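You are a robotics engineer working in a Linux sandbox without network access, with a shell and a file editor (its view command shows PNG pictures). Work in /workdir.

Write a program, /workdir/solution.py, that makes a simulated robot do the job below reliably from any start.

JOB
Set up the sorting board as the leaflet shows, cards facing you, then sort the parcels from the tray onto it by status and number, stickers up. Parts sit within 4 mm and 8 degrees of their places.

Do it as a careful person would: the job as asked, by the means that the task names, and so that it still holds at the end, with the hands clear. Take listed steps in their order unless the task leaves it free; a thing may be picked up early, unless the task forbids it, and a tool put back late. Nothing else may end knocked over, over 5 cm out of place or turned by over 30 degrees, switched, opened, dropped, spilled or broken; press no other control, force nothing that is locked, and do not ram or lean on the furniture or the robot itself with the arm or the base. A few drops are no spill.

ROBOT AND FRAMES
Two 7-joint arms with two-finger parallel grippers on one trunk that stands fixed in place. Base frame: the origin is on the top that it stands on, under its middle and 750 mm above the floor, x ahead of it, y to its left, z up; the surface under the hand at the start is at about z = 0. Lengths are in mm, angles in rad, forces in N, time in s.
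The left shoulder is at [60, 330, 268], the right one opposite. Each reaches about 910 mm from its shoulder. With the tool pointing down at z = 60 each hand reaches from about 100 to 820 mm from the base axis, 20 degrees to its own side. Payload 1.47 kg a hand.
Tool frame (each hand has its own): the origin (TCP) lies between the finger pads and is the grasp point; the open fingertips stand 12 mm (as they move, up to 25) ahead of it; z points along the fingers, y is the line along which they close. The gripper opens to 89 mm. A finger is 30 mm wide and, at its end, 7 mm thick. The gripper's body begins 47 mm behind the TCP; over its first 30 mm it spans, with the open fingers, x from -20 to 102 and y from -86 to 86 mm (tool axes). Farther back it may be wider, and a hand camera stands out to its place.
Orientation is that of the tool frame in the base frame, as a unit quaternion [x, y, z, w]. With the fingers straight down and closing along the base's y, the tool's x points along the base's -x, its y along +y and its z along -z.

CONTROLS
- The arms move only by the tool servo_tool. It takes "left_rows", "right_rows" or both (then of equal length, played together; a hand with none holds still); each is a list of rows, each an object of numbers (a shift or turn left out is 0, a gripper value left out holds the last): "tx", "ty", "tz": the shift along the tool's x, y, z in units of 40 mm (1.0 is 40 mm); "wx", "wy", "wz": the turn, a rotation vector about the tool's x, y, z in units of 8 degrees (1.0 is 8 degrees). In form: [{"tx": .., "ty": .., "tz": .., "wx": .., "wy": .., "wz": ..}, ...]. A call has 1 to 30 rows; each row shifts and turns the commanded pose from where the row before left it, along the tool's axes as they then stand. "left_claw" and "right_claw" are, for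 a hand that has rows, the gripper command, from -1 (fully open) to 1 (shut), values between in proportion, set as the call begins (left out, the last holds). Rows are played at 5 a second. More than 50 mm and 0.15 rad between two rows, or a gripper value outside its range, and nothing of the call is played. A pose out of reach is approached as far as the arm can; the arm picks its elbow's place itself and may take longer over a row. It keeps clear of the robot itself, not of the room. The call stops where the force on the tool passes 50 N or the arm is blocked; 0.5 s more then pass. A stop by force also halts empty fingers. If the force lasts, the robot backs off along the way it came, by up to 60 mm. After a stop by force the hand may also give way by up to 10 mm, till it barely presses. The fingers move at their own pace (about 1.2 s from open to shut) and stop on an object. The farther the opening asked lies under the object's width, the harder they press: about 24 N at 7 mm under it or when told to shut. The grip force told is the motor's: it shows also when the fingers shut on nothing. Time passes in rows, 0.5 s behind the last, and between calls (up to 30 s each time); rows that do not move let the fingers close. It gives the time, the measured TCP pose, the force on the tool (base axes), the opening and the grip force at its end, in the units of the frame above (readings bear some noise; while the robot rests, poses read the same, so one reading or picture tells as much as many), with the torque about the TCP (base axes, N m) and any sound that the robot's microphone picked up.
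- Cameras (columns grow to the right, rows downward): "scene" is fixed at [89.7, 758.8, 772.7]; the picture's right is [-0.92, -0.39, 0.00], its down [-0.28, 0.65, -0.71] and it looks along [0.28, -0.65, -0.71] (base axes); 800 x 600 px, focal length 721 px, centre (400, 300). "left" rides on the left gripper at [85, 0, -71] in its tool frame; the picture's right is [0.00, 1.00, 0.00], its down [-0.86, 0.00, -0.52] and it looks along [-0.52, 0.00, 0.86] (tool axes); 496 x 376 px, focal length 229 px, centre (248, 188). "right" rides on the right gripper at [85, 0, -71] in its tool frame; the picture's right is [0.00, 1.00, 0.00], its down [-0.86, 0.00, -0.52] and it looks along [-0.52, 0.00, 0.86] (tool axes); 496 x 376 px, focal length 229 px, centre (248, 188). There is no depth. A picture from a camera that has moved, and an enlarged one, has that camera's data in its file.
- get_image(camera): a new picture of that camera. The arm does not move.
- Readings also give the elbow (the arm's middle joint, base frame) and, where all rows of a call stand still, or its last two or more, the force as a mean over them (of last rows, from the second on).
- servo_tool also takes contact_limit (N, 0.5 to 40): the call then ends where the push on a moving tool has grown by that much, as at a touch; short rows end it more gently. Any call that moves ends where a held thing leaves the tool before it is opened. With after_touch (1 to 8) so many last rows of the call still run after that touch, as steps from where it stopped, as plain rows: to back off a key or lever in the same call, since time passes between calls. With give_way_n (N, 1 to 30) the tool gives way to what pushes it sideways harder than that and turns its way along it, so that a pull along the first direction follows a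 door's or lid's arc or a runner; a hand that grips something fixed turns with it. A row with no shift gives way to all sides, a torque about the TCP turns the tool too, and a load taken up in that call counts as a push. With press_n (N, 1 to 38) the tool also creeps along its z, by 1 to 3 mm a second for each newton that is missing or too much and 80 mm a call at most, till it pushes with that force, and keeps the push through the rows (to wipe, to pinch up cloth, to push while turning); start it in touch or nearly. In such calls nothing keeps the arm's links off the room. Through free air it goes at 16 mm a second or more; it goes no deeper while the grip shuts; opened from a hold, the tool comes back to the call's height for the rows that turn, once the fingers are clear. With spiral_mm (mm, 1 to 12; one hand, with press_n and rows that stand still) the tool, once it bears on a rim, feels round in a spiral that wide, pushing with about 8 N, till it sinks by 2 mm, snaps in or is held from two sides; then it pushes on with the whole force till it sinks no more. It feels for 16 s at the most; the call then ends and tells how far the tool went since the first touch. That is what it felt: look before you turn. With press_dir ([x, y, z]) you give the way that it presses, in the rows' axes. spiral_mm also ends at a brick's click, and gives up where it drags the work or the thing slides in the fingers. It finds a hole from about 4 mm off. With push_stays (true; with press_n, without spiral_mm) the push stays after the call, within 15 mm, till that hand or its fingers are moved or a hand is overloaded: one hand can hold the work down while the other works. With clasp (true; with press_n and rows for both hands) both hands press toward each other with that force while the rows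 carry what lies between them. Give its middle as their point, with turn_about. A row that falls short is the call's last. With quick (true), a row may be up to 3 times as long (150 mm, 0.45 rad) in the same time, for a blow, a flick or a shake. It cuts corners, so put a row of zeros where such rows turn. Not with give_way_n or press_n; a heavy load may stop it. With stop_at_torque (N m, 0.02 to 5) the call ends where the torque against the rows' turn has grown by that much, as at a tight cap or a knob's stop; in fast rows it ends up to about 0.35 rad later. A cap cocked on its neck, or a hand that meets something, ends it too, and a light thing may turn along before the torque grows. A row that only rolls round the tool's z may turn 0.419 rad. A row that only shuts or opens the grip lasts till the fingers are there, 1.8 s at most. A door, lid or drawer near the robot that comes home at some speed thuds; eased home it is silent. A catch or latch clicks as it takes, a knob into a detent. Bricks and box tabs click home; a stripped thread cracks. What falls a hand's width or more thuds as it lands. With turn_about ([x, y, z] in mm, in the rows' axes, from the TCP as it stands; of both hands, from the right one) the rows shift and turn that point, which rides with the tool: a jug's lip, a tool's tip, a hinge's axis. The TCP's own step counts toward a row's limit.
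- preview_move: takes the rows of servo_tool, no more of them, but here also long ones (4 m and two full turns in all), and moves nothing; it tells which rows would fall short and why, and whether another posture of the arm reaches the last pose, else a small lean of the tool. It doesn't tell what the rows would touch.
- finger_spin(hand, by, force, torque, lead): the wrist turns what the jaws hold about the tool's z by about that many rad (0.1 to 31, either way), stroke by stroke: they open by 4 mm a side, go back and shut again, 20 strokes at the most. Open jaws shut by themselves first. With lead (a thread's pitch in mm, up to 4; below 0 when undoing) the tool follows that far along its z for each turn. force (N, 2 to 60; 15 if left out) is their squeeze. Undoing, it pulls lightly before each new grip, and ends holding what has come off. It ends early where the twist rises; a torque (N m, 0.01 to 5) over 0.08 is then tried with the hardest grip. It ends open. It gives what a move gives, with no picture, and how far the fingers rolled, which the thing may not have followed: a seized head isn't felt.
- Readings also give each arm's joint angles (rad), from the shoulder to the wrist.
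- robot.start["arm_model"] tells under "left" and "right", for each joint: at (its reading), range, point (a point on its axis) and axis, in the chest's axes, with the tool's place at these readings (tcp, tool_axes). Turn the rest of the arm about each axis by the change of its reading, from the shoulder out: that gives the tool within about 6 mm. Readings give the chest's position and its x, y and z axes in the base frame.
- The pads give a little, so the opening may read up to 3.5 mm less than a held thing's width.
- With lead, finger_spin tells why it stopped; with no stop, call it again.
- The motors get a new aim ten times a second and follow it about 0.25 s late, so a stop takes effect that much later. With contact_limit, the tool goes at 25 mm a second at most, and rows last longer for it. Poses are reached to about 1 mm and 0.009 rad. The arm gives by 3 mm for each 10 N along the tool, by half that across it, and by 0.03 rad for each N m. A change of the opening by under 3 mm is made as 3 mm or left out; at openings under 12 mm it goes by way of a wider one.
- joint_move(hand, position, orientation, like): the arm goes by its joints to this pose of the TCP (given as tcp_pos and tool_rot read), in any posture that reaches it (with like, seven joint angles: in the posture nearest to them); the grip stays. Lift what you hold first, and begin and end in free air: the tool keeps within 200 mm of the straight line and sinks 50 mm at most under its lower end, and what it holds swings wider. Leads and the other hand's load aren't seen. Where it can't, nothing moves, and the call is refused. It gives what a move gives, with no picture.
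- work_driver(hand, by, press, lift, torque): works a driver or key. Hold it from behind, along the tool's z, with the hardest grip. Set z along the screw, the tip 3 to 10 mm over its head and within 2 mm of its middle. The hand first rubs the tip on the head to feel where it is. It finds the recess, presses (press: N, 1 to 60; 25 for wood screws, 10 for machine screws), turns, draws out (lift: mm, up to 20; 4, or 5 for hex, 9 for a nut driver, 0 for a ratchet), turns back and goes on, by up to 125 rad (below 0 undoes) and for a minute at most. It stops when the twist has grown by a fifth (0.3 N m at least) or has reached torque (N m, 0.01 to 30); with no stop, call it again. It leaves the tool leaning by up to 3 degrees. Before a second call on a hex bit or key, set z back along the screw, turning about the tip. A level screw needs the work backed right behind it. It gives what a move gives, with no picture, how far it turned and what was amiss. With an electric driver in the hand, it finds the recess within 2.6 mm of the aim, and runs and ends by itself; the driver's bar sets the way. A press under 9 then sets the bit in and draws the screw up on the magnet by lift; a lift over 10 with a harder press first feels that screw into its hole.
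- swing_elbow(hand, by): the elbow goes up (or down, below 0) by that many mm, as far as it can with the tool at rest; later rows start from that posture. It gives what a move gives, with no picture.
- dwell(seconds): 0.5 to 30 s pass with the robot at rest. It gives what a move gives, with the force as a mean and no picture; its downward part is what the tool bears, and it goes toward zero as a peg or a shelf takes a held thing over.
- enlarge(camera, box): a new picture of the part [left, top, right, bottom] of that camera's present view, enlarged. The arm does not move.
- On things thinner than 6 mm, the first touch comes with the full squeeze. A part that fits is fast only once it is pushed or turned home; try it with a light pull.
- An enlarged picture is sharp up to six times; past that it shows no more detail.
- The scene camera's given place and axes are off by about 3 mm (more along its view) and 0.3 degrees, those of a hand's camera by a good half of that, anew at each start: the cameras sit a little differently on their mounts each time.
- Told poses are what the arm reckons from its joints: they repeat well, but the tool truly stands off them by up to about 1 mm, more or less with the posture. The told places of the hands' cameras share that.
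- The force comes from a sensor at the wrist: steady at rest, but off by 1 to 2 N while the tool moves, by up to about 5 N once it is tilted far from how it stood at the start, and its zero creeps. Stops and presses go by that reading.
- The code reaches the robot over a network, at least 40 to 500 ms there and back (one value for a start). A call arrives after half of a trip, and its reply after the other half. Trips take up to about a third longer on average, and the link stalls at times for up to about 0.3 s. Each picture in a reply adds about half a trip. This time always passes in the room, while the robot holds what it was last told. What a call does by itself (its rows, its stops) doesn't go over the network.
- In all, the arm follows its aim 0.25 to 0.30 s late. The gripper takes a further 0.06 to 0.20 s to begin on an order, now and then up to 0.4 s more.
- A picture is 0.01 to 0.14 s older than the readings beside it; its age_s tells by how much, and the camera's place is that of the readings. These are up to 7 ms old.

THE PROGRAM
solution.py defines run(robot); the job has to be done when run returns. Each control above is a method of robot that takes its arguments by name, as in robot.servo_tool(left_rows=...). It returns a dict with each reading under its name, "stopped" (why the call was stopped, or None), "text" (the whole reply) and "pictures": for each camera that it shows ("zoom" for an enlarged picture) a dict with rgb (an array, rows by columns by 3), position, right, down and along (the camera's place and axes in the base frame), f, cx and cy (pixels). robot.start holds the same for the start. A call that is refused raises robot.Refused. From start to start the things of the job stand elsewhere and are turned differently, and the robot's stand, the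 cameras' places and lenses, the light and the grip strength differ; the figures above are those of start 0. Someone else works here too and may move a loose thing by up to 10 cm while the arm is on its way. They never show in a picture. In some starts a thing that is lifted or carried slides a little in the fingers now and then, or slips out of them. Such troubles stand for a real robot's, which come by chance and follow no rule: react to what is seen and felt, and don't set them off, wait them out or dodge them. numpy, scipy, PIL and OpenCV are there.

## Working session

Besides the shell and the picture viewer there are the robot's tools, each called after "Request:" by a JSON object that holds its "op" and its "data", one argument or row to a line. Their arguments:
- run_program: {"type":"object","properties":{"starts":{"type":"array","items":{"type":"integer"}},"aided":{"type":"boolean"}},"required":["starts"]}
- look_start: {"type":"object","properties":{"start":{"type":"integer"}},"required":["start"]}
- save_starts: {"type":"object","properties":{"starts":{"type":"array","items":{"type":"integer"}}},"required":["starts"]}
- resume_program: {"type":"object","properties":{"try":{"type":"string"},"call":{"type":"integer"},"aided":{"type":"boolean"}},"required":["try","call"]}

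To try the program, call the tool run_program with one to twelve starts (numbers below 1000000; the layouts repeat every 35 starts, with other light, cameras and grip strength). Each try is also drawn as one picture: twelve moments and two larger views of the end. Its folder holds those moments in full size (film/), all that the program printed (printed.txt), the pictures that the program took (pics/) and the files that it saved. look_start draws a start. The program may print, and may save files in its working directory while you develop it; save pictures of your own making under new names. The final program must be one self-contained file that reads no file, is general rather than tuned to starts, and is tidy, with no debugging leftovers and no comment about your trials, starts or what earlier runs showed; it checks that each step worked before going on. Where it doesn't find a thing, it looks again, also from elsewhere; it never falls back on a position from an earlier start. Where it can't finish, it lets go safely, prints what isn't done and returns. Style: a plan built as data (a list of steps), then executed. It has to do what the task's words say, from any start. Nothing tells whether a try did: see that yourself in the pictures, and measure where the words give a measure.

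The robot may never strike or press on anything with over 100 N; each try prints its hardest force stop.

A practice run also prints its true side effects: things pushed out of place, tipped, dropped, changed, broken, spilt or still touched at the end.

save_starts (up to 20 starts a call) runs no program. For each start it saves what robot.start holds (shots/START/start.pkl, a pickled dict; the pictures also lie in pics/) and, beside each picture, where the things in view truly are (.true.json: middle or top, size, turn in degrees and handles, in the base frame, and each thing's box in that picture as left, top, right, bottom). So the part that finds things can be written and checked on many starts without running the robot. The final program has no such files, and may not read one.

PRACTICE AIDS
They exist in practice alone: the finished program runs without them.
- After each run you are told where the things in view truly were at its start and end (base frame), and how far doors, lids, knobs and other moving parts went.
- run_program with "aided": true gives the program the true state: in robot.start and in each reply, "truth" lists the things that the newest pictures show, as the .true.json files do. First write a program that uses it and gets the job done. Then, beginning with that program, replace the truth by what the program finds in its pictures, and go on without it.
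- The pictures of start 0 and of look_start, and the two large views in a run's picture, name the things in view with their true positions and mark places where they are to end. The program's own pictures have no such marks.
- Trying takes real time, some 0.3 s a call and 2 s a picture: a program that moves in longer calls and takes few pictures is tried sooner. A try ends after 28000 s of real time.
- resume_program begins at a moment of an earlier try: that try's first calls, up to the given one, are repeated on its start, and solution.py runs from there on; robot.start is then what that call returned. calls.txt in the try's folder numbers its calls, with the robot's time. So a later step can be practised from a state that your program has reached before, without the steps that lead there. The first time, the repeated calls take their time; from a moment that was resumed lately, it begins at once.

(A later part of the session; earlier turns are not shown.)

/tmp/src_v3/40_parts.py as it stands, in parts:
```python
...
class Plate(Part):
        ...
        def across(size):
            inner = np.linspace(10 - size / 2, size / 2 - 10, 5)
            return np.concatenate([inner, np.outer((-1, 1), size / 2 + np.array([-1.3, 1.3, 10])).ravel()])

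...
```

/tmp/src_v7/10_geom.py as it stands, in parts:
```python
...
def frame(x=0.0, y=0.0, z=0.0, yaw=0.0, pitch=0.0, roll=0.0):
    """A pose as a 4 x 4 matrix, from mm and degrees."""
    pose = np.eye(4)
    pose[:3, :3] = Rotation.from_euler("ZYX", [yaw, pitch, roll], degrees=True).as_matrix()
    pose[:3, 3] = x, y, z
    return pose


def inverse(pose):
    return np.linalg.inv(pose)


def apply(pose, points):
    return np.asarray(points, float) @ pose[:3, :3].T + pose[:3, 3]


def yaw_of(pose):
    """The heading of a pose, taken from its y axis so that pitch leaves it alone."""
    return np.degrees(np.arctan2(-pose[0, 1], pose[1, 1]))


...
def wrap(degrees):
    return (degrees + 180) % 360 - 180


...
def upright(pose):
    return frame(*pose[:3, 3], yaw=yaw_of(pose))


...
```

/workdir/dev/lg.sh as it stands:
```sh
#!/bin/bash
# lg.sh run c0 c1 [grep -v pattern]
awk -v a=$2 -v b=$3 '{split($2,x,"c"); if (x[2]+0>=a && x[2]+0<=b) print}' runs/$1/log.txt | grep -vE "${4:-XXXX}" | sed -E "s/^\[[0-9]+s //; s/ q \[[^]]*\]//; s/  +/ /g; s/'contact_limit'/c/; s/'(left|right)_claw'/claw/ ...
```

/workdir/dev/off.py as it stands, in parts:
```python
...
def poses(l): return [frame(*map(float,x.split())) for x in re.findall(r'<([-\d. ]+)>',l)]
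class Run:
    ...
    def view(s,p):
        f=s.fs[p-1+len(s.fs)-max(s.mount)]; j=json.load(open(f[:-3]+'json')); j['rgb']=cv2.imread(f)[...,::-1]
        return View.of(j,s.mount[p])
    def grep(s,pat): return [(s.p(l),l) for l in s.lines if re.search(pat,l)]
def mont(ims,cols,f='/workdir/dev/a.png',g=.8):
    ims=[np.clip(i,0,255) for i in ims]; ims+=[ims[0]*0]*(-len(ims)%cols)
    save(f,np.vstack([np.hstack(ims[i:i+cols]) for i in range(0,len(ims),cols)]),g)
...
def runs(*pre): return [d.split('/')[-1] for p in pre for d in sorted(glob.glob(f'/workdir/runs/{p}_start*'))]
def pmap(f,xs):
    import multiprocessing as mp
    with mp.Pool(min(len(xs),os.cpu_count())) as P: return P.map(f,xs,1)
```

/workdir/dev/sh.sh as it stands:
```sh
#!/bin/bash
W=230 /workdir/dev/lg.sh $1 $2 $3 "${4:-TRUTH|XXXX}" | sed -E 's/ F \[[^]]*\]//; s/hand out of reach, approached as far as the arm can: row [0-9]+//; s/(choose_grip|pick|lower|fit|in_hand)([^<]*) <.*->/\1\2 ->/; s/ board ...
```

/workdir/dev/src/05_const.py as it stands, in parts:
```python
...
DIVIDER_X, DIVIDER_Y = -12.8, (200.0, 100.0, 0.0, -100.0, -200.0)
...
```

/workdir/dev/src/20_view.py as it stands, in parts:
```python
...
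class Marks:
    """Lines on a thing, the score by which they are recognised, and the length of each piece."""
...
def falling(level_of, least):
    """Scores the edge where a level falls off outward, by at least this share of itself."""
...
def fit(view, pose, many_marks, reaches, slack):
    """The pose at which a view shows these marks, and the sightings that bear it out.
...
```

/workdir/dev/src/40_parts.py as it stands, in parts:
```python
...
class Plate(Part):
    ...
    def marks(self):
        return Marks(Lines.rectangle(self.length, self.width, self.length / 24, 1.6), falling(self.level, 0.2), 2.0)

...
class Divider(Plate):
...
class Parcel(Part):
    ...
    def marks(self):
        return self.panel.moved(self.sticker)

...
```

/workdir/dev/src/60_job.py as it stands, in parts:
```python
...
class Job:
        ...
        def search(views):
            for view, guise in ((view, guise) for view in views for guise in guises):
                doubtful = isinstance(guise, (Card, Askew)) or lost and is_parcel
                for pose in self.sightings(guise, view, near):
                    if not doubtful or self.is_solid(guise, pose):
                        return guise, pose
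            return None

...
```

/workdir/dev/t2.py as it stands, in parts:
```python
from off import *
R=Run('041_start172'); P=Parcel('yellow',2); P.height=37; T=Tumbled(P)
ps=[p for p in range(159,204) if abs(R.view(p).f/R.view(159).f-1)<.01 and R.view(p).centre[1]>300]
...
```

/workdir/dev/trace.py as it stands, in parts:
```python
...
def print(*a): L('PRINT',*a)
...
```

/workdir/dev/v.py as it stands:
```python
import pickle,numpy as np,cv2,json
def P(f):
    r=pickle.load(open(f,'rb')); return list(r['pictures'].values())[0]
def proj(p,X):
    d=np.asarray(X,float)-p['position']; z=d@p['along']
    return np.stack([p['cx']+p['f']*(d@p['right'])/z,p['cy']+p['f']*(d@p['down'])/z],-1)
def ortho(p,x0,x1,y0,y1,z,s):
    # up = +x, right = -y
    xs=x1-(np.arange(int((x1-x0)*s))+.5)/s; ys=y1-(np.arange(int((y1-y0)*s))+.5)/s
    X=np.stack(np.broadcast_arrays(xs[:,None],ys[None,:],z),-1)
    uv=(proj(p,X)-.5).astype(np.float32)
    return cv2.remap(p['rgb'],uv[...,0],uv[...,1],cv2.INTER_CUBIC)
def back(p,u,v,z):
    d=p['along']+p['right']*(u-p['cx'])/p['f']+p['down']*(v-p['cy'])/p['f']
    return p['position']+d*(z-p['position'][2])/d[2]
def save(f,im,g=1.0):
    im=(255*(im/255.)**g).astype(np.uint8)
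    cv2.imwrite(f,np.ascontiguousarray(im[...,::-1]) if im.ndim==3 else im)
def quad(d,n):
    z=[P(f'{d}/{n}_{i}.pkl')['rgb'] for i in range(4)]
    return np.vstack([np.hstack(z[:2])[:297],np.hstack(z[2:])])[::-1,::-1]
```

```bash
cd /workdir; W=170 dev/sh.sh 047_start30 26 120 "TRUTH|  fit|\. [sj] " | head -60;  W=170 dev/sh.sh 047_start30 198 310 "TRUTH|  fit|in_hand|\. [sj] r [0-9]+ [^{]|c: 11|c: 6" | head -60
```

```text
c30 p10] search_board -> <362.3 -90.8 0 1.6 0 0>
c30 p10] bfit -> <362.3 -90.8 -3.1 1.6 0 0.2> [60 46 72 72] [60 46 72 72]
c48 p16] bfit -> <361.7 -93.2 -2.5 1.5 0.1 0.3> [52 45 64 68] [52 45 64 68]
c48 p16] bfit -> <363.9 -95.7 -2.6 1.5 0.1 0.4> [50 38 54 65] [50 38 54 65]
c48 p16] bfit -> <364.5 -95.9 -2.5 1.5 0.1 0.3> [46 31 52 56] [46 31 52 56]
c48 p16] bfit -> <362 -93.5 -2.6 1.5 0 0.3> [47 40 55 64] [47 40 55 64]
c48 p16] bfit -> <363.7 -90.2 -2.5 1.5 0 0.2> [46 38 63 59] [46 38 63 59]
c48 p16] bfit -> <363.2 -89.9 -2.4 1.5 0 0.2> [52 46 68 64] [52 46 68 64]
c48 p16] camera_mount (, , , , , ) <362.3 -90.8 0 1.6 0 0> -> (<0.8 -1.3 -3.7 0.1 0.1 -0.1>, <364.8 -92.7 0 1.5 0 0>)
c48 p16] >> put divider 1
c53 p19] find divider -> (divider, <298.8 -365 52.2 3.3 0 0>)
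c53 p19] choose_grip divider 1 -> (1.01, right, <53 0 -9 0 0 0>, 0)
c60 p20] pick divider -> <298.7 -365.5 52.2 3.1 0 0>
c63 p21] bfit -> <365.1 -93.6 0.4 1.6 0 -0.2> [35 30 43 42] [35 30 43 42]
c65 p22] in_hand divider -> <-52.6 0 9.5 0 0 0>
c68 p22] lower -> 15.08
c74 p23] bfit -> <365.2 -93.5 0.6 1.5 0 -0.1> [36 29 43 42] [36 29 43 42]
c76 p24] in_hand divider -> <-52.6 0 11.5 0 0 0>
c79 p24] lower -> 0.70
c86 p26] bfit -> <363.9 -93.8 0.1 1.5 0 0> [30 25 36 36] [30 25 36 36]
c87 p27] inspect divider 1 True <-0.6 0.9 0 0.1 0 0>
c87 p27] >> put divider 2
c91 p30] find divider -> (divider, <300.5 -398.1 52.1 3.3 0 0>)
c91 p30] choose_grip divider 2 -> (0.86, right, <53 0 -9 0 0 0>, 0)
c98 p31] pick divider -> <300.7 -398.4 52.1 3.2 0 0>
c101 p32] bfit -> <365.2 -93.5 0.1 1.5 0 -0.1> [50 36 62 52] [51 36 73 63]
c104 p33] in_hand divider -> <-52.8 0 9.7 0 0 0>
c107 p33] lower -> -1.31
c114 p35] bfit -> <363.9 -93.2 -0.2 1.4 0 0> [45 35 54 54] [46 37 66 66]
c115 p36] inspect divider 2 True <-0.4 0.7 -0.7 0.1 0 0>
c115 p36] >> put divider 3
c119 p39] find divider -> (divider, <302.6 -430.6 52.3 3.2 0 0>)
c119 p39] choose_grip divider 3 -> (0.66, right, <53 0 -9 0 0 0>, 0)
c201 p58] find divider -> (divider, <304.2 -464 52.6 3.2 0 0>)
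c201 p58] choose_grip divider 4 -> (0.54, right, <53 0 -9 0 0 0>, 0)
c205 p59] . s r 1 {claw: 0.46} <357 -461.2 104 3.2 -0.1 -0.2> w 23.50 0
c207 p59] . s r 9 {c: 6} <357.7 -461.5 43.3 3.2 0 -0.2> w 23.50 0
c208 p59] . s r 1 {claw: 1} <357.7 -461.5 43.3 3.2 0 -0.2> w 4.50 26
c208 p59] pick divider -> <304 -464.3 52.6 3.1 0 0>
c211 p60] bfit -> <365.4 -93.3 0 1.5 0 0> [41 32 54 28] [42 34 73 47]
c215 p61] . s r 9 {c: 6} <408.7 -192.5 72.6 1.5 0 -0.3> w 4.50 27
c216 p61] . s r 21 {c: 4} <408.7 -192.9 49.3 1.5 0 0> w 4.50 27 stopped in row 18 TOUCH
c216 p61] lower -> -0.71
c217 p61] . s r 1 {claw: 0.49} <408.9 -192.9 49.3 1.5 0 0> w 22.70 0
c219 p61] . s r 1 {claw: -1} <408.5 -192.9 134.5 1.5 -0.1 0.1> w 88.80 0
c223 p63] bfit -> <364.1 -92.6 -0.2 1.5 0.1 0> [45 36 54 54] [46 38 66 66]
c224 p64] inspect divider 4 True <0 0.7 -0.7 0.2 0 0>
c224 p64] >> put divider 5
c228 p67] find divider -> (divider, <306.3 -497.1 52.5 3.3 0 0>)
c228 p67] choose_grip divider 5 -> (0.64, right, <53 0 -9 0 0 0>, 0)
c232 p68] . s r 1 {claw: 0.46} <358.4 -493.8 103.7 3.6 -0.1 0> w 24.10 0
c234 p68] . s r 9 {c: 6} <358.9 -495 42.9 3.1 -0.1 0> w 24.10 0
c235 p68] . s r 1 {claw: 1} <358.9 -495.1 42.9 3 -0.1 0> w 4.80 26
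c235 p68] pick divider -> <305.8 -497.9 52.5 3.2 0 0>
c238 p69] bfit -> <365.5 -93.1 0.1 1.5 0 0> [28 22 42 10] [29 24 60 29]
c242 p70] . s r 9 {c: 6} <411.5 -291.7 71.4 1.5 0.1 0.1> w 4.80 26
c243 p70] . s r 21 {c: 4} <412 -292.7 64.8 1.3 -0.5 0> w 4.80 27 stopped in row 8 TOUCH
c243 p70] lower -> 15.16
c246 p70] . s r 30 {c: 11} <411.7 -283.4 66 1.4 -0.6 0.2> w 4.80 26 stopped in row 29 TOUCH
c249 p71] bfit -> <365.4 -93.2 0.1 1.5 0 0> [26 23 42 9] [27 25 60 28]
c253 p72] . s r 9 {c: 6} <410.8 -291.8 71.2 1.5 0 0.3> w 4.80 26
c254 p72] . s r 21 {c: 4} <411.8 -292.2 64.7 1.1 -0.6 -0.3> w 4.80 26 stopped in row 8 TOUCH
c254 p72] lower -> 16.40
c257 p72] . s r 30 {c: 11} <411.7 -282.8 66.1 1 -0.3 0.5> w 4.80 26 stopped in row 29 TOUCH
c260 p73] bfit -> <365.5 -93.1 0.1 1.5 0 0> [25 22 42 10] [26 24 60 29]
c264 p74] . s r 9 {c: 6} <408.8 -292.1 70.3 1.6 0.2 0> w 4.80 26
c265 p74] . s r 21 {c: 4} <409.5 -292.3 64.5 1.1 -0.1 -0.2> w 4.80 26 stopped in row 7 TOUCH
c265 p74] lower -> 16.10
c268 p74] . s r 30 {c: 11} <411.4 -283.1 66.3 1.8 -0.3 -0.1> w 4.80 26 stopped in row 29 TOUCH
c271 p75] bfit -> <365.5 -92.8 0.1 1.5 0 0> [26 24 42 10] [27 26 61 29]
c275 p76] . s r 9 {c: 6} <413 -291.4 72.4 1.9 -0.2 -0.1> w 4.80 26
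c276 p76] . s r 22 {c: 4} <412.8 -291.8 66.2 1.9 -0.2 -0.1> w 4.80 26 stopped in row 6 TOUCH
c276 p76] lower -> 17.60
c279 p76] . s r 30 {c: 11} <410.8 -282.7 65.8 1.3 -0.5 0> w 4.80 26 stopped in row 29 TOUCH
c282 p77] bfit -> <365.4 -93.2 0 1.5 0 0> [26 20 42 9] [27 21 60 28]
c286 p78] . s r 9 {c: 6} <410.2 -290.1 71.1 1.4 -0.1 0.1> w 4.80 26
c287 p78] . s r 22 {c: 4} <410.6 -290.2 66.3 1.4 -0.2 0.1> w 4.80 26 stopped in row 6 TOUCH
c287 p78] lower -> 18.20
c290 p78] . s r 30 {c: 11} <410.5 -284.1 66 1.5 -0.5 0.1> w 4.80 26 stopped in row 29 TOUCH
c293 p79] bfit -> <365.3 -93 0.1 1.5 0 0> [26 23 42 10] [27 25 60 29]
c297 p80] . s r 9 {c: 6} <410 -293.9 71.5 1.6 0.1 -0.3> w 4.80 26
c298 p80] . s r 22 {c: 4} <410.7 -294.2 48.8 1.4 0.3 0.1> w 4.80 26 stopped in row 18 TOUCH
c298 p80] lower -> 0.50
c299 p80] . s r 1 {claw: 0.49} <410.2 -293.9 49 1.4 0.2 0.1> w 22.70 0
c301 p80] . s r 1 {claw: -1} <409.9 -294.7 134.7 1.5 0.2 0.2> w 88.80 0
c305 p82] bfit -> <364.5 -92.4 -0.1 1.5 0 0> [30 21 36 36] [31 23 48 48]
c306 p83] inspect divider 5 True <-0.2 -0.5 -0.6 0.1 0 0>
c306 p83] >> put yellow card
```

```bash
cd /workdir/dev; cat off.py held.py mp.py ed.py; ls ../runs/047_start30/pics | head -8; cat ../runs/047_start30/pics/$(ls ../runs/047_start30/pics | grep json | sed -n 30p)
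```

```text
import sys,glob,time,pickle,re,json,os; sys.path.insert(0,'/workdir/dev')
from v import save
exec(''.join(open(f).read() for f in sorted(glob.glob('/workdir/dev/src/*.py'))))
np.set_printoptions(suppress=True,precision=2,linewidth=200)
def S(x): return 'None' if x is None else '<'+' '.join(f'{v:.1f}' for v in [*x[:3,3],*Rotation.from_matrix(x[:3,:3]).as_euler('ZYX',degrees=True)])+'>'
def poses(l): return [frame(*map(float,x.split())) for x in re.findall(r'<([-\d. ]+)>',l)]
class Run:
    def __init__(s,d):
        s.d=d; s.fs=sorted([f for f in glob.glob(f'/workdir/runs/{d}/pics/*.png') if not f.split('/')[-1].startswith('000')],key=lambda f:int(f.split('/')[-1].split('_')[0]))
        s.lines=[l for l in open(f'/workdir/runs/{d}/log.txt') if l[0]=='[']; s.mount={}; s.hand={}; m={'l':np.eye(4),'r':np.eye(4)}; h='l'; hp=None
        k=re.search(r'RES=dict\(mounts=(\[.*?\])',open(f'/workdir/runs/{d}/solution.py').read())
        if k: m=dict(zip('lr',[frame(*x) for x in eval(k[1])]))
        for l in s.lines:
            p=s.p(l)
            for q in range(max(s.mount,default=0)+1,p+1): s.mount[q]=m[h]; s.hand[q]=hp
            k=re.search(r'\. [sj] (\w) ',l)
            if k: h=k[1]; hp=poses(l)[0]
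            if 'camera_mount' in l and '->' in l: m[h]=poses(l.split('->')[1])[0]
    def p(s,l): return int(re.search(r' p(\d+)\]',l)[1])
    def view(s,p):
        f=s.fs[p-1+len(s.fs)-max(s.mount)]; j=json.load(open(f[:-3]+'json')); j['rgb']=cv2.imread(f)[...,::-1]
        return View.of(j,s.mount[p])
    def grep(s,pat): return [(s.p(l),l) for l in s.lines if re.search(pat,l)]
def mont(ims,cols,f='/workdir/dev/a.png',g=.8):
    ims=[np.clip(i,0,255) for i in ims]; ims+=[ims[0]*0]*(-len(ims)%cols)
    save(f,np.vstack([np.hstack(ims[i:i+cols]) for i in range(0,len(ims),cols)]),g)
def pano(R,p):
    u,l=R.view(p),R.view(p+1); return replace(u,rgb=np.vstack([u.rgb,l.rgb]))
def runs(*pre): return [d.split('/')[-1] for p in pre for d in sorted(glob.glob(f'/workdir/runs/{p}_start*'))]
def pmap(f,xs):
    import multiprocessing as mp
    with mp.Pool(min(len(xs),os.cpu_count())) as P: return P.map(f,xs,1)
# true pose of the held thing relative to the hand, per carry
import sys,re,glob,numpy as np
for f in sorted(glob.glob(f'runs/{sys.argv[1]}*/log.txt')):
    hand=None; seq=[]; step=''
    def flush():
        global seq
        if len(seq)>1:
            a=np.array([s[1] for s in seq])
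            if np.ptp(a,axis=0).max()>float(sys.argv[2]):
                keep=[0]+[i for i in range(1,len(a)) if np.abs(a[i]-a[i-1]).max()>1.4]
                print(f.split('/')[1],step,' '.join(f'{seq[i][0]}:{np.round(a[i]).astype(int)}' for i in keep))
        seq=[]
    for l in open(f):
        if '>> put' in l: flush(); step=l.split('put')[1].strip()
        m=re.search(r'c(\d+) p\d+\]\s+\. s (\w) \d+ .*?<([-\d. ]+)> F .* w ([\d.]+)',l)
        if m:
            hand=np.array(m[3].split(),float); c=m[1]
            if '_claw' in l:
                shut="claw': 1.0" in l
                if not shut: flush()
        elif 'TRUTH' in l and hand is not None and step and globals().get('shut'):
            t=l.split('TRUTH')[1].split(); v=np.array(t[2:7],float)
            if t[1] in step and np.linalg.norm(v[:3]-hand[:3])<(75 if t[1]=='divider' else 50):
                d=v[:3]-hand[:3]; y=np.radians(hand[3]); seq.append((c,[d[0]*np.cos(y)+d[1]*np.sin(y),d[2],v[4]]))
import sys; from off import *
# usage: mp.py cols run:p run:p ...
ims=[]
for a in sys.argv[2:]:
    d,ps=a.split(':'); R=Run(d if '_' in d else runs(d)[0])
    for p in ps.split(','):
        im=cv2.resize(R.view(int(p)).rgb,(496,376)); cv2.putText(im,d.split('start')[-1]+':'+p,(4,18),0,.6,(255,255,0),2); ims.append(im)
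mont(ims,int(sys.argv[1]))
def sub(f,*pairs):
    p='/workdir/dev/src/'+f; s=open(p).read()
    for a,b in zip(pairs[::2],pairs[1::2]):
        assert a in s,(f,a); s=s.replace(a,b)
    open(p,'w').write(s)
000_left.json
000_left.png
000_right.json
000_right.png
000_scene.json
000_scene.png
007_zoom.json
007_zoom.png
{"position": [347.5, 107.1, 399.3], "right": [0.0022, -1.0, -0.002], "down": [-0.9921, -0.0025, 0.1252], "along": [-0.1252, 0.0018, -0.9921], "f": 397.6, "cx": 253.2, "cy": 245.2, "age_s": 0.126}
```

```bash
cd /workdir/dev; python3 - <<'E'
from off import *
ims=[]
for d in ['047_start30','041_start172','041_start189','041_start174','039_start140','041_start181']:
    R=Run(d); p,l=R.grep('in_hand divider')[1]
    im=cv2.resize(R.view(p).rgb,(496,376)); cv2.putText(im,d+':'+str(p),(4,18),0,.6,(255,255,0),2); ims.append(im)
mont(ims,3)
E
```

```text
(no output)
```

View /workdir/dev/a.png

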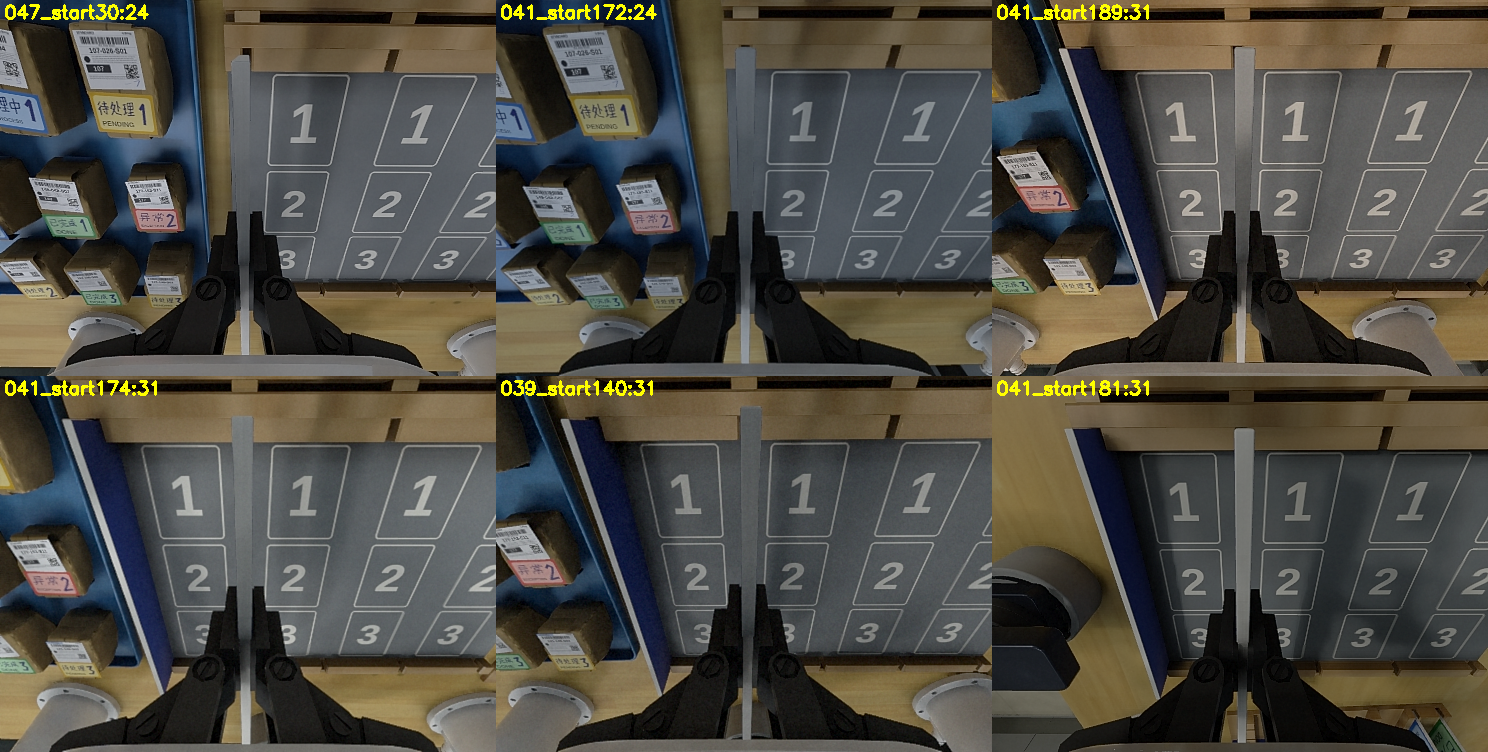

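```bash
cd /workdir/dev; cat > d1.py <<'E'
from off import *
def one(d):
    R=Run(d); out=[]; D=Divider(); step=None; board=None; arm=None
    for i,l in enumerate(R.lines):
        if '>> put' in l: step=l.split('put')[1].strip(); n=0
        k=re.search(r'\. [sj] (\w) ',l)
        if k: arm=k[1]; hand=poses(l)[0]
        if 'bfit' in l and '->' in l and step and 'divider' in step:
            b=poses(l.split('->')[1])[0]
            if abs(b[2,3])<3: board=upright(b)
        if 'in_hand divider' in l:
            p=R.p(l); held=poses(l)[-1]; v=R.view(p)
            top=D.marks.lines; x=apply(held,top.points)[:,0]
            sides=Marks(top[(np.abs(top.across[:,1])>.5)&(x>10)],falling(whiteness,0.1),4)
            pose,(s,)=fit(v,hand@held,[sides],((2,2),1.0),(0,3,0,1,0,0))
            e=inverse(hand)@pose; y=apply(e,apply(inverse(held),[(0,0,9),(50,0,9)]))[:,1]
            cur=[step,arm,n,y[1],wrap(yaw_of(e)-yaw_of(held)),len(s.lines),len(sides.lines)]; n+=1
        if re.search(r'\] +lower',l) and step and 'divider' in step:
            goal=board@frame(DIVIDER_X,DIVIDER_Y[int(step[-1])-1])
            e=inverse(goal)@hand
            out.append(cur+[float(l.split()[-1]),e[0,3]+held[0,3],e[1,3],(yaw_of(e)+90)%180-90])
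    return d,out
res=pmap(one,runs('039','041')+['047_start30','045_start30'])
for d,out in res:
    print(d)
    for o in out: print('   %s %s n%d  ycam %.2f yaw %.2f (%d/%d)  -> %5.1f  ex %.1f ey %.1f eyaw %.1f  tot %.1f'%(*o,o[3]+o[9]), '***' if o[7]>8 else '')
E
python3 d1.py > /tmp/d1.txt; awk '/^0/{h=$0; next} {a[h]=a[h] "\n" $0; if ($0~/\*\*\*/) b[h]=1} END{for(k in a) if (k in b) print k a[k]}' /tmp/d1.txt | head -120; echo; grep -v '\*\*\*' /tmp/d1.txt | awk '/ycam/{print $6}' | sort -n | awk '{a[NR]=$1} END{print a[1],a[int(NR*.1)],a[int(NR/2)],a[int(NR*.9)],a[NR]}'
```

```text
041_start170
   divider 1 r n0  ycam 0.35 yaw 0.78 (9/14)  ->  11.3  ex 0.7 ey 0.7 eyaw -0.2  tot 1.1 ***
   divider 1 r n1  ycam 0.26 yaw 0.66 (6/14)  ->   0.3  ex -0.2 ey 0.7 eyaw -0.2  tot 0.9 
   divider 2 r n0  ycam 0.27 yaw 0.33 (11/14)  ->  -0.2  ex 0.4 ey 0.6 eyaw -0.0  tot 0.9 
   divider 3 r n0  ycam -0.46 yaw -0.32 (9/14)  ->   9.5  ex 0.4 ey 0.2 eyaw -0.1  tot -0.3 ***
   divider 3 r n1  ycam 0.32 yaw 0.20 (9/14)  ->   0.5  ex 1.0 ey -0.0 eyaw -0.0  tot 0.3 
   divider 4 r n0  ycam 0.44 yaw 0.61 (10/14)  ->   0.3  ex 0.3 ey 0.1 eyaw -0.2  tot 0.5 
   divider 5 r n0  ycam 0.23 yaw 0.34 (10/14)  ->   0.2  ex 0.5 ey 0.4 eyaw -0.1  tot 0.6 
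039_start147
   divider 1 r n0  ycam 0.56 yaw 0.05 (14/14)  ->  15.9  ex 0.5 ey 0.2 eyaw 0.2  tot 0.8 ***
   divider 1 r n1  ycam 0.61 yaw -0.05 (14/14)  ->   0.6  ex 0.6 ey -0.1 eyaw 0.0  tot 0.6 
   divider 2 r n0  ycam 0.68 yaw 0.01 (11/14)  ->  15.5  ex -0.4 ey 0.3 eyaw 0.2  tot 1.0 ***
   divider 2 r n1  ycam 0.96 yaw -0.12 (11/14)  ->   0.5  ex 0.2 ey -0.4 eyaw -0.1  tot 0.6 
   divider 3 r n0  ycam 0.47 yaw -0.08 (11/14)  ->  -0.2  ex 0.7 ey -0.1 eyaw -0.3  tot 0.4 
   divider 4 r n0  ycam 0.39 yaw 0.07 (12/14)  ->  -1.1  ex 0.5 ey 0.1 eyaw 0.0  tot 0.5 
   divider 5 r n0  ycam 0.67 yaw -0.10 (14/14)  ->  -0.8  ex 0.6 ey -0.4 eyaw 0.1  tot 0.3 
047_start30
   divider 1 r n0  ycam 1.72 yaw 0.51 (10/14)  ->  15.1  ex 0.9 ey 0.1 eyaw -0.2  tot 1.9 ***
   divider 1 r n1  ycam 1.68 yaw 0.80 (7/14)  ->   0.7  ex 0.0 ey -0.6 eyaw -0.1  tot 1.1 
   divider 2 r n0  ycam 1.71 yaw 0.25 (11/14)  ->  -1.3  ex -0.1 ey -0.5 eyaw 0.1  tot 1.2 
   divider 3 r n0  ycam 1.49 yaw 0.27 (11/14)  ->  15.7  ex 1.0 ey -0.2 eyaw -0.4  tot 1.3 ***
   divider 3 r n1  ycam 1.75 yaw 0.43 (11/14)  ->  18.0  ex 0.3 ey -0.3 eyaw -0.1  tot 1.5 ***
   divider 3 r n2  ycam 1.74 yaw 0.46 (11/14)  ->  12.4  ex -1.7 ey -0.3 eyaw -0.2  tot 1.4 ***
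   divider 3 r n3  ycam 1.91 yaw 0.32 (11/14)  ->  14.6  ex 2.0 ey -0.3 eyaw -0.2  tot 1.6 ***
   divider 3 r n4  ycam 1.58 yaw 0.35 (11/14)  ->  17.8  ex 0.2 ey 2.1 eyaw -0.0  tot 3.7 ***
   divider 3 r n5  ycam 1.77 yaw 0.54 (11/14)  ->   0.8  ex 0.6 ey -1.8 eyaw 0.1  tot 0.0 
   divider 4 r n0  ycam 1.72 yaw 0.85 (9/14)  ->  -0.7  ex 0.1 ey -0.7 eyaw 0.0  tot 1.0 
   divider 5 r n0  ycam 1.60 yaw 0.24 (12/14)  ->  15.2  ex 1.3 ey -0.7 eyaw -0.2  tot 0.9 ***
   divider 5 r n1  ycam 1.69 yaw 0.33 (11/14)  ->  16.4  ex 1.1 ey -0.1 eyaw -0.4  tot 1.5 ***
   divider 5 r n2  ycam 1.90 yaw 0.26 (11/14)  ->  16.1  ex -1.1 ey -0.3 eyaw -0.4  tot 1.6 ***
   divider 5 r n3  ycam 1.97 yaw 0.28 (11/14)  ->  17.6  ex 2.3 ey -0.2 eyaw 0.4  tot 1.8 ***
   divider 5 r n4  ycam 1.78 yaw 0.36 (11/14)  ->  18.2  ex 0.4 ey 1.9 eyaw -0.1  tot 3.7 ***
   divider 5 r n5  ycam 1.92 yaw 0.25 (11/14)  ->   0.5  ex 0.4 ey -2.3 eyaw -0.1  tot -0.4 
041_start172
   divider 1 r n0  ycam 1.20 yaw 0.46 (7/14)  ->  16.7  ex 0.9 ey 0.0 eyaw -0.4  tot 1.2 ***
   divider 1 r n1  ycam 0.93 yaw 0.35 (8/14)  ->   0.8  ex -0.3 ey -0.2 eyaw 0.2  tot 0.7 
   divider 2 r n0  ycam 1.10 yaw 0.31 (10/14)  ->  15.2  ex -0.1 ey 0.2 eyaw -0.4  tot 1.3 ***
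   divider 2 r n1  ycam 1.36 yaw 0.25 (10/14)  ->  15.0  ex 1.2 ey -0.2 eyaw 0.2  tot 1.2 ***
   divider 2 r n2  ycam 0.84 yaw 0.15 (10/14)  ->  14.1  ex -0.8 ey -0.2 eyaw -0.2  tot 0.7 ***
   divider 2 r n3  ycam 1.32 yaw 0.35 (9/14)  ->  16.6  ex 2.1 ey -0.4 eyaw -0.1  tot 1.0 ***
   divider 2 r n4  ycam 1.19 yaw 0.33 (9/14)  ->  17.6  ex 0.9 ey 2.0 eyaw -0.1  tot 3.2 ***
   divider 2 r n5  ycam 0.99 yaw 0.36 (9/14)  ->   4.9  ex -0.3 ey -1.7 eyaw 0.4  tot -0.8 
   divider 2 r n0  ycam 0.84 yaw -0.18 (8/14)  ->   8.5  ex 0.2 ey -0.2 eyaw 0.2  tot 0.7 ***
   divider 2 r n1  ycam 1.27 yaw 0.14 (9/14)  ->  18.3  ex 0.2 ey 0.9 eyaw 0.2  tot 2.2 ***
   divider 2 r n2  ycam 1.13 yaw 0.04 (9/14)  ->   0.5  ex -1.5 ey -0.5 eyaw 0.2  tot 0.6 
   divider 3 r n0  ycam 0.93 yaw 0.08 (10/14)  ->  -0.4  ex 0.8 ey -0.5 eyaw -0.2  tot 0.4 
   divider 4 r n0  ycam 1.14 yaw 0.58 (6/14)  ->   0.0  ex -0.2 ey -0.4 eyaw 0.0  tot 0.8 
   divider 5 r n0  ycam 1.22 yaw 0.37 (12/14)  ->   9.6  ex -0.4 ey -0.4 eyaw -0.2  tot 0.8 ***
   divider 5 r n1  ycam 1.11 yaw 0.61 (9/14)  ->   0.6  ex -0.2 ey -0.4 eyaw -0.0  tot 0.7 
045_start30
   divider 1 r n0  ycam 1.82 yaw 0.05 (7/14)  ->  14.7  ex 0.9 ey 0.9 eyaw 0.0  tot 2.7 ***
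   divider 1 r n1  ycam 2.24 yaw 0.52 (9/14)  ->  15.5  ex 0.8 ey -0.4 eyaw 0.1  tot 1.9 ***
   divider 1 r n2  ycam 2.16 yaw 0.45 (8/14)  ->  17.2  ex -1.2 ey 0.4 eyaw -0.1  tot 2.6 ***
   divider 1 r n3  ycam 2.16 yaw 0.73 (8/14)  ->  16.5  ex 2.1 ey -0.0 eyaw -0.1  tot 2.2 ***
   divider 1 r n4  ycam 1.98 yaw 0.80 (9/14)  ->  17.6  ex 0.8 ey 2.4 eyaw 0.0  tot 4.4 ***
   divider 1 r n5  ycam 1.90 yaw 0.69 (8/14)  ->   0.9  ex 0.8 ey -1.1 eyaw 0.0  tot 0.8 
   divider 2 r n0  ycam 1.59 yaw 0.09 (11/14)  ->  14.8  ex 0.6 ey -0.7 eyaw -0.2  tot 0.9 ***
   divider 2 r n1  ycam 1.91 yaw 0.00 (11/14)  ->  -0.8  ex 0.8 ey -1.1 eyaw -0.1  tot 0.8 
   divider 3 r n0  ycam 1.96 yaw 0.40 (11/14)  ->  15.2  ex 1.1 ey -1.1 eyaw -0.1  tot 0.9 ***
   divider 3 r n1  ycam 1.64 yaw 0.59 (11/14)  ->  16.8  ex 0.6 ey -1.0 eyaw -0.3  tot 0.7 ***
   divider 3 r n2  ycam 1.96 yaw 0.48 (11/14)  ->   0.8  ex -0.9 ey -0.7 eyaw -0.2  tot 1.2 
   divider 4 r n0  ycam 1.84 yaw 0.96 (9/14)  ->  10.8  ex 0.1 ey -0.4 eyaw -0.4  tot 1.4 ***
   divider 4 r n1  ycam 1.46 yaw 0.37 (6/14)  ->  16.4  ex 0.8 ey -0.3 eyaw -0.2  tot 1.1 ***
   divider 4 r n2  ycam 1.67 yaw 0.33 (6/14)  ->   0.8  ex -0.3 ey -0.7 eyaw -0.2  tot 1.0 
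   divider 5 r n0  ycam 0.22 yaw -3.38 (5/14)  ->  15.7  ex 0.6 ey -0.6 eyaw 0.0  tot -0.4 ***
   divider 5 r n1  ycam 2.01 yaw 0.41 (11/14)  ->  10.9  ex 0.6 ey -0.7 eyaw -0.2  tot 1.3 ***
   divider 5 r n2  ycam 1.75 yaw 0.38 (12/14)  ->  16.5  ex -0.5 ey -0.9 eyaw -0.2  tot 0.8 ***
   divider 5 r n3  ycam 1.84 yaw 0.41 (11/14)  ->  14.6  ex 2.3 ey -0.5 eyaw 0.0  tot 1.4 ***
   divider 5 r n4  ycam 1.91 yaw 0.39 (12/14)  ->  17.7  ex 0.3 ey 1.6 eyaw -0.1  tot 3.5 ***
   divider 5 r n5  ycam 1.66 yaw 0.39 (11/14)  ->   0.7  ex 1.2 ey -1.9 eyaw -0.1  tot -0.2 
041_start174
   divider 1 r n0  ycam 0.18 yaw 1.96 (9/14)  ->   0.3  ex -0.2 ey 0.2 eyaw -0.1  tot 0.4 
   divider 2 r n0  ycam -0.80 yaw 0.29 (12/14)  ->  -0.9  ex 0.4 ey 0.4 eyaw -0.1  tot -0.4 
   divider 3 r n0  ycam -0.54 yaw 0.29 (12/14)  ->  -0.3  ex 0.3 ey 0.6 eyaw -0.3  tot 0.1 
   divider 4 r n0  ycam -0.67 yaw 0.20 (13/14)  ->   8.3  ex -0.4 ey 0.4 eyaw -0.1  tot -0.3 ***
   divider 4 r n1  ycam -0.93 yaw 0.25 (11/14)  ->   5.1  ex 0.2 ey -0.1 eyaw 0.3  tot -1.0 
   divider 4 r n0  ycam -1.13 yaw -0.04 (8/14)  ->   8.3  ex 0.6 ey 0.3 eyaw -0.1  tot -0.9 ***
   divider 4 r n1  ycam -0.90 yaw 0.09 (13/14)  ->   1.0  ex 0.4 ey 0.4 eyaw -0.1  tot -0.5 
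   divider 5 r n0  ycam -0.88 yaw 0.36 (11/14)  ->  -0.7  ex 0.2 ey 0.7 eyaw 0.0  tot -0.2 
039_start151
   divider 1 r n0  ycam -0.56 yaw 0.18 (14/14)  ->  -0.7  ex 1.5 ey -0.1 eyaw -0.5  tot -0.7 
   divider 2 r n0  ycam -0.64 yaw -0.05 (14/14)  ->  -1.0  ex -0.4 ey -0.0 eyaw -0.1  tot -0.7 
   divider 3 r n0  ycam -0.60 yaw 0.04 (14/14)  ->  -0.7  ex -0.5 ey 0.3 eyaw -0.0  tot -0.3 
   divider 4 r n0  ycam -0.63 yaw -0.16 (12/14)  ->  -0.2  ex 1.4 ey 0.3 eyaw 0.1  tot -0.3 
   divider 5 r n0  ycam -0.89 yaw -0.05 (13/14)  ->  16.2  ex 0.6 ey -0.6 eyaw 0.3  tot -1.5 ***
   divider 5 r n1  ycam -0.52 yaw 0.18 (13/14)  ->   2.3  ex 0.9 ey -0.2 eyaw 0.0  tot -0.8 
039_start143
   divider 1 r n0  ycam -0.73 yaw 0.06 (5/14)  ->   1.0  ex 0.3 ey 0.5 eyaw 0.3  tot -0.3 
   divider 2 r n0  ycam -1.29 yaw -0.38 (12/14)  ->  -0.1  ex 1.4 ey 0.3 eyaw -0.2  tot -1.0 
   divider 3 r n0  ycam -0.90 yaw 0.11 (11/14)  ->   4.8  ex -0.3 ey 0.2 eyaw 0.0  tot -0.7 
   divider 4 r n0  ycam -1.30 yaw -0.09 (14/14)  ->  -0.7  ex 0.7 ey 1.0 eyaw 0.2  tot -0.3 
   divider 5 r n0  ycam -1.14 yaw -0.10 (12/14)  ->  15.5  ex 0.7 ey 0.6 eyaw 0.2  tot -0.6 ***
   divider 5 r n1  ycam -1.09 yaw -0.06 (12/14)  ->   6.4  ex 0.4 ey 0.3 eyaw 0.0  tot -0.8 
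041_start189
   divider 1 r n0  ycam -1.41 yaw -0.08 (9/14)  ->  -1.1  ex 0.3 ey 0.8 eyaw 0.1  tot -0.6 
   divider 2 r n0  ycam -1.34 yaw -0.16 (10/14)  ->  10.1  ex 0.1 ey 0.7 eyaw 0.1  tot -0.6 ***
   divider 2 r n1  ycam -1.43 yaw -0.13 (9/14)  ->   2.7  ex -0.0 ey 0.5 eyaw 0.1  tot -0.9 
   divider 3 r n0  ycam -0.59 yaw -0.10 (6/14)  ->  43.4  ex 0.4 ey 0.5 eyaw 0.2  tot -0.1 ***
   divider 3 r n1  ycam -0.68 yaw -0.50 (7/14)  ->   1.1  ex 0.4 ey 0.3 eyaw 0.2  tot -0.4 
   divider 4 r n0  ycam -1.20 yaw -0.66 (7/14)  ->  14.2  ex 0.1 ey -0.7 eyaw 0.0  tot -1.9 ***
   divider 4 r n1  ycam -1.20 yaw 0.21 (6/14)  ->  14.8  ex 0.3 ey 0.7 eyaw 0.0  tot -0.5 ***
   divider 4 r n2  ycam -1.29 yaw 0.26 (6/14)  ->   0.7  ex -0.8 ey 0.9 eyaw 0.0  tot -0.4 
   divider 5 r n0  ycam -1.72 yaw -0.49 (10/14)  ->  15.7  ex 0.2 ey -0.2 eyaw 0.0  tot -1.9 ***
   divider 5 r n1  ycam -1.32 yaw -0.91 (7/14)  ->  18.2  ex 0.3 ey -0.6 eyaw 0.1  tot -1.9 ***
   divider 5 r n2  ycam -1.49 yaw -0.81 (7/14)  ->  16.1  ex -1.4 ey 0.6 eyaw 0.1  tot -0.9 ***
   divider 5 r n3  ycam -1.15 yaw 0.13 (8/14)  ->  18.2  ex 1.8 ey 0.2 eyaw -0.1  tot -1.0 ***
   divider 5 r n4  ycam -1.23 yaw -0.98 (6/14)  ->   0.6  ex 0.6 ey 1.8 eyaw 0.2  tot 0.6 

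-1.70 -0.93 0.12 1.13 1.96
```

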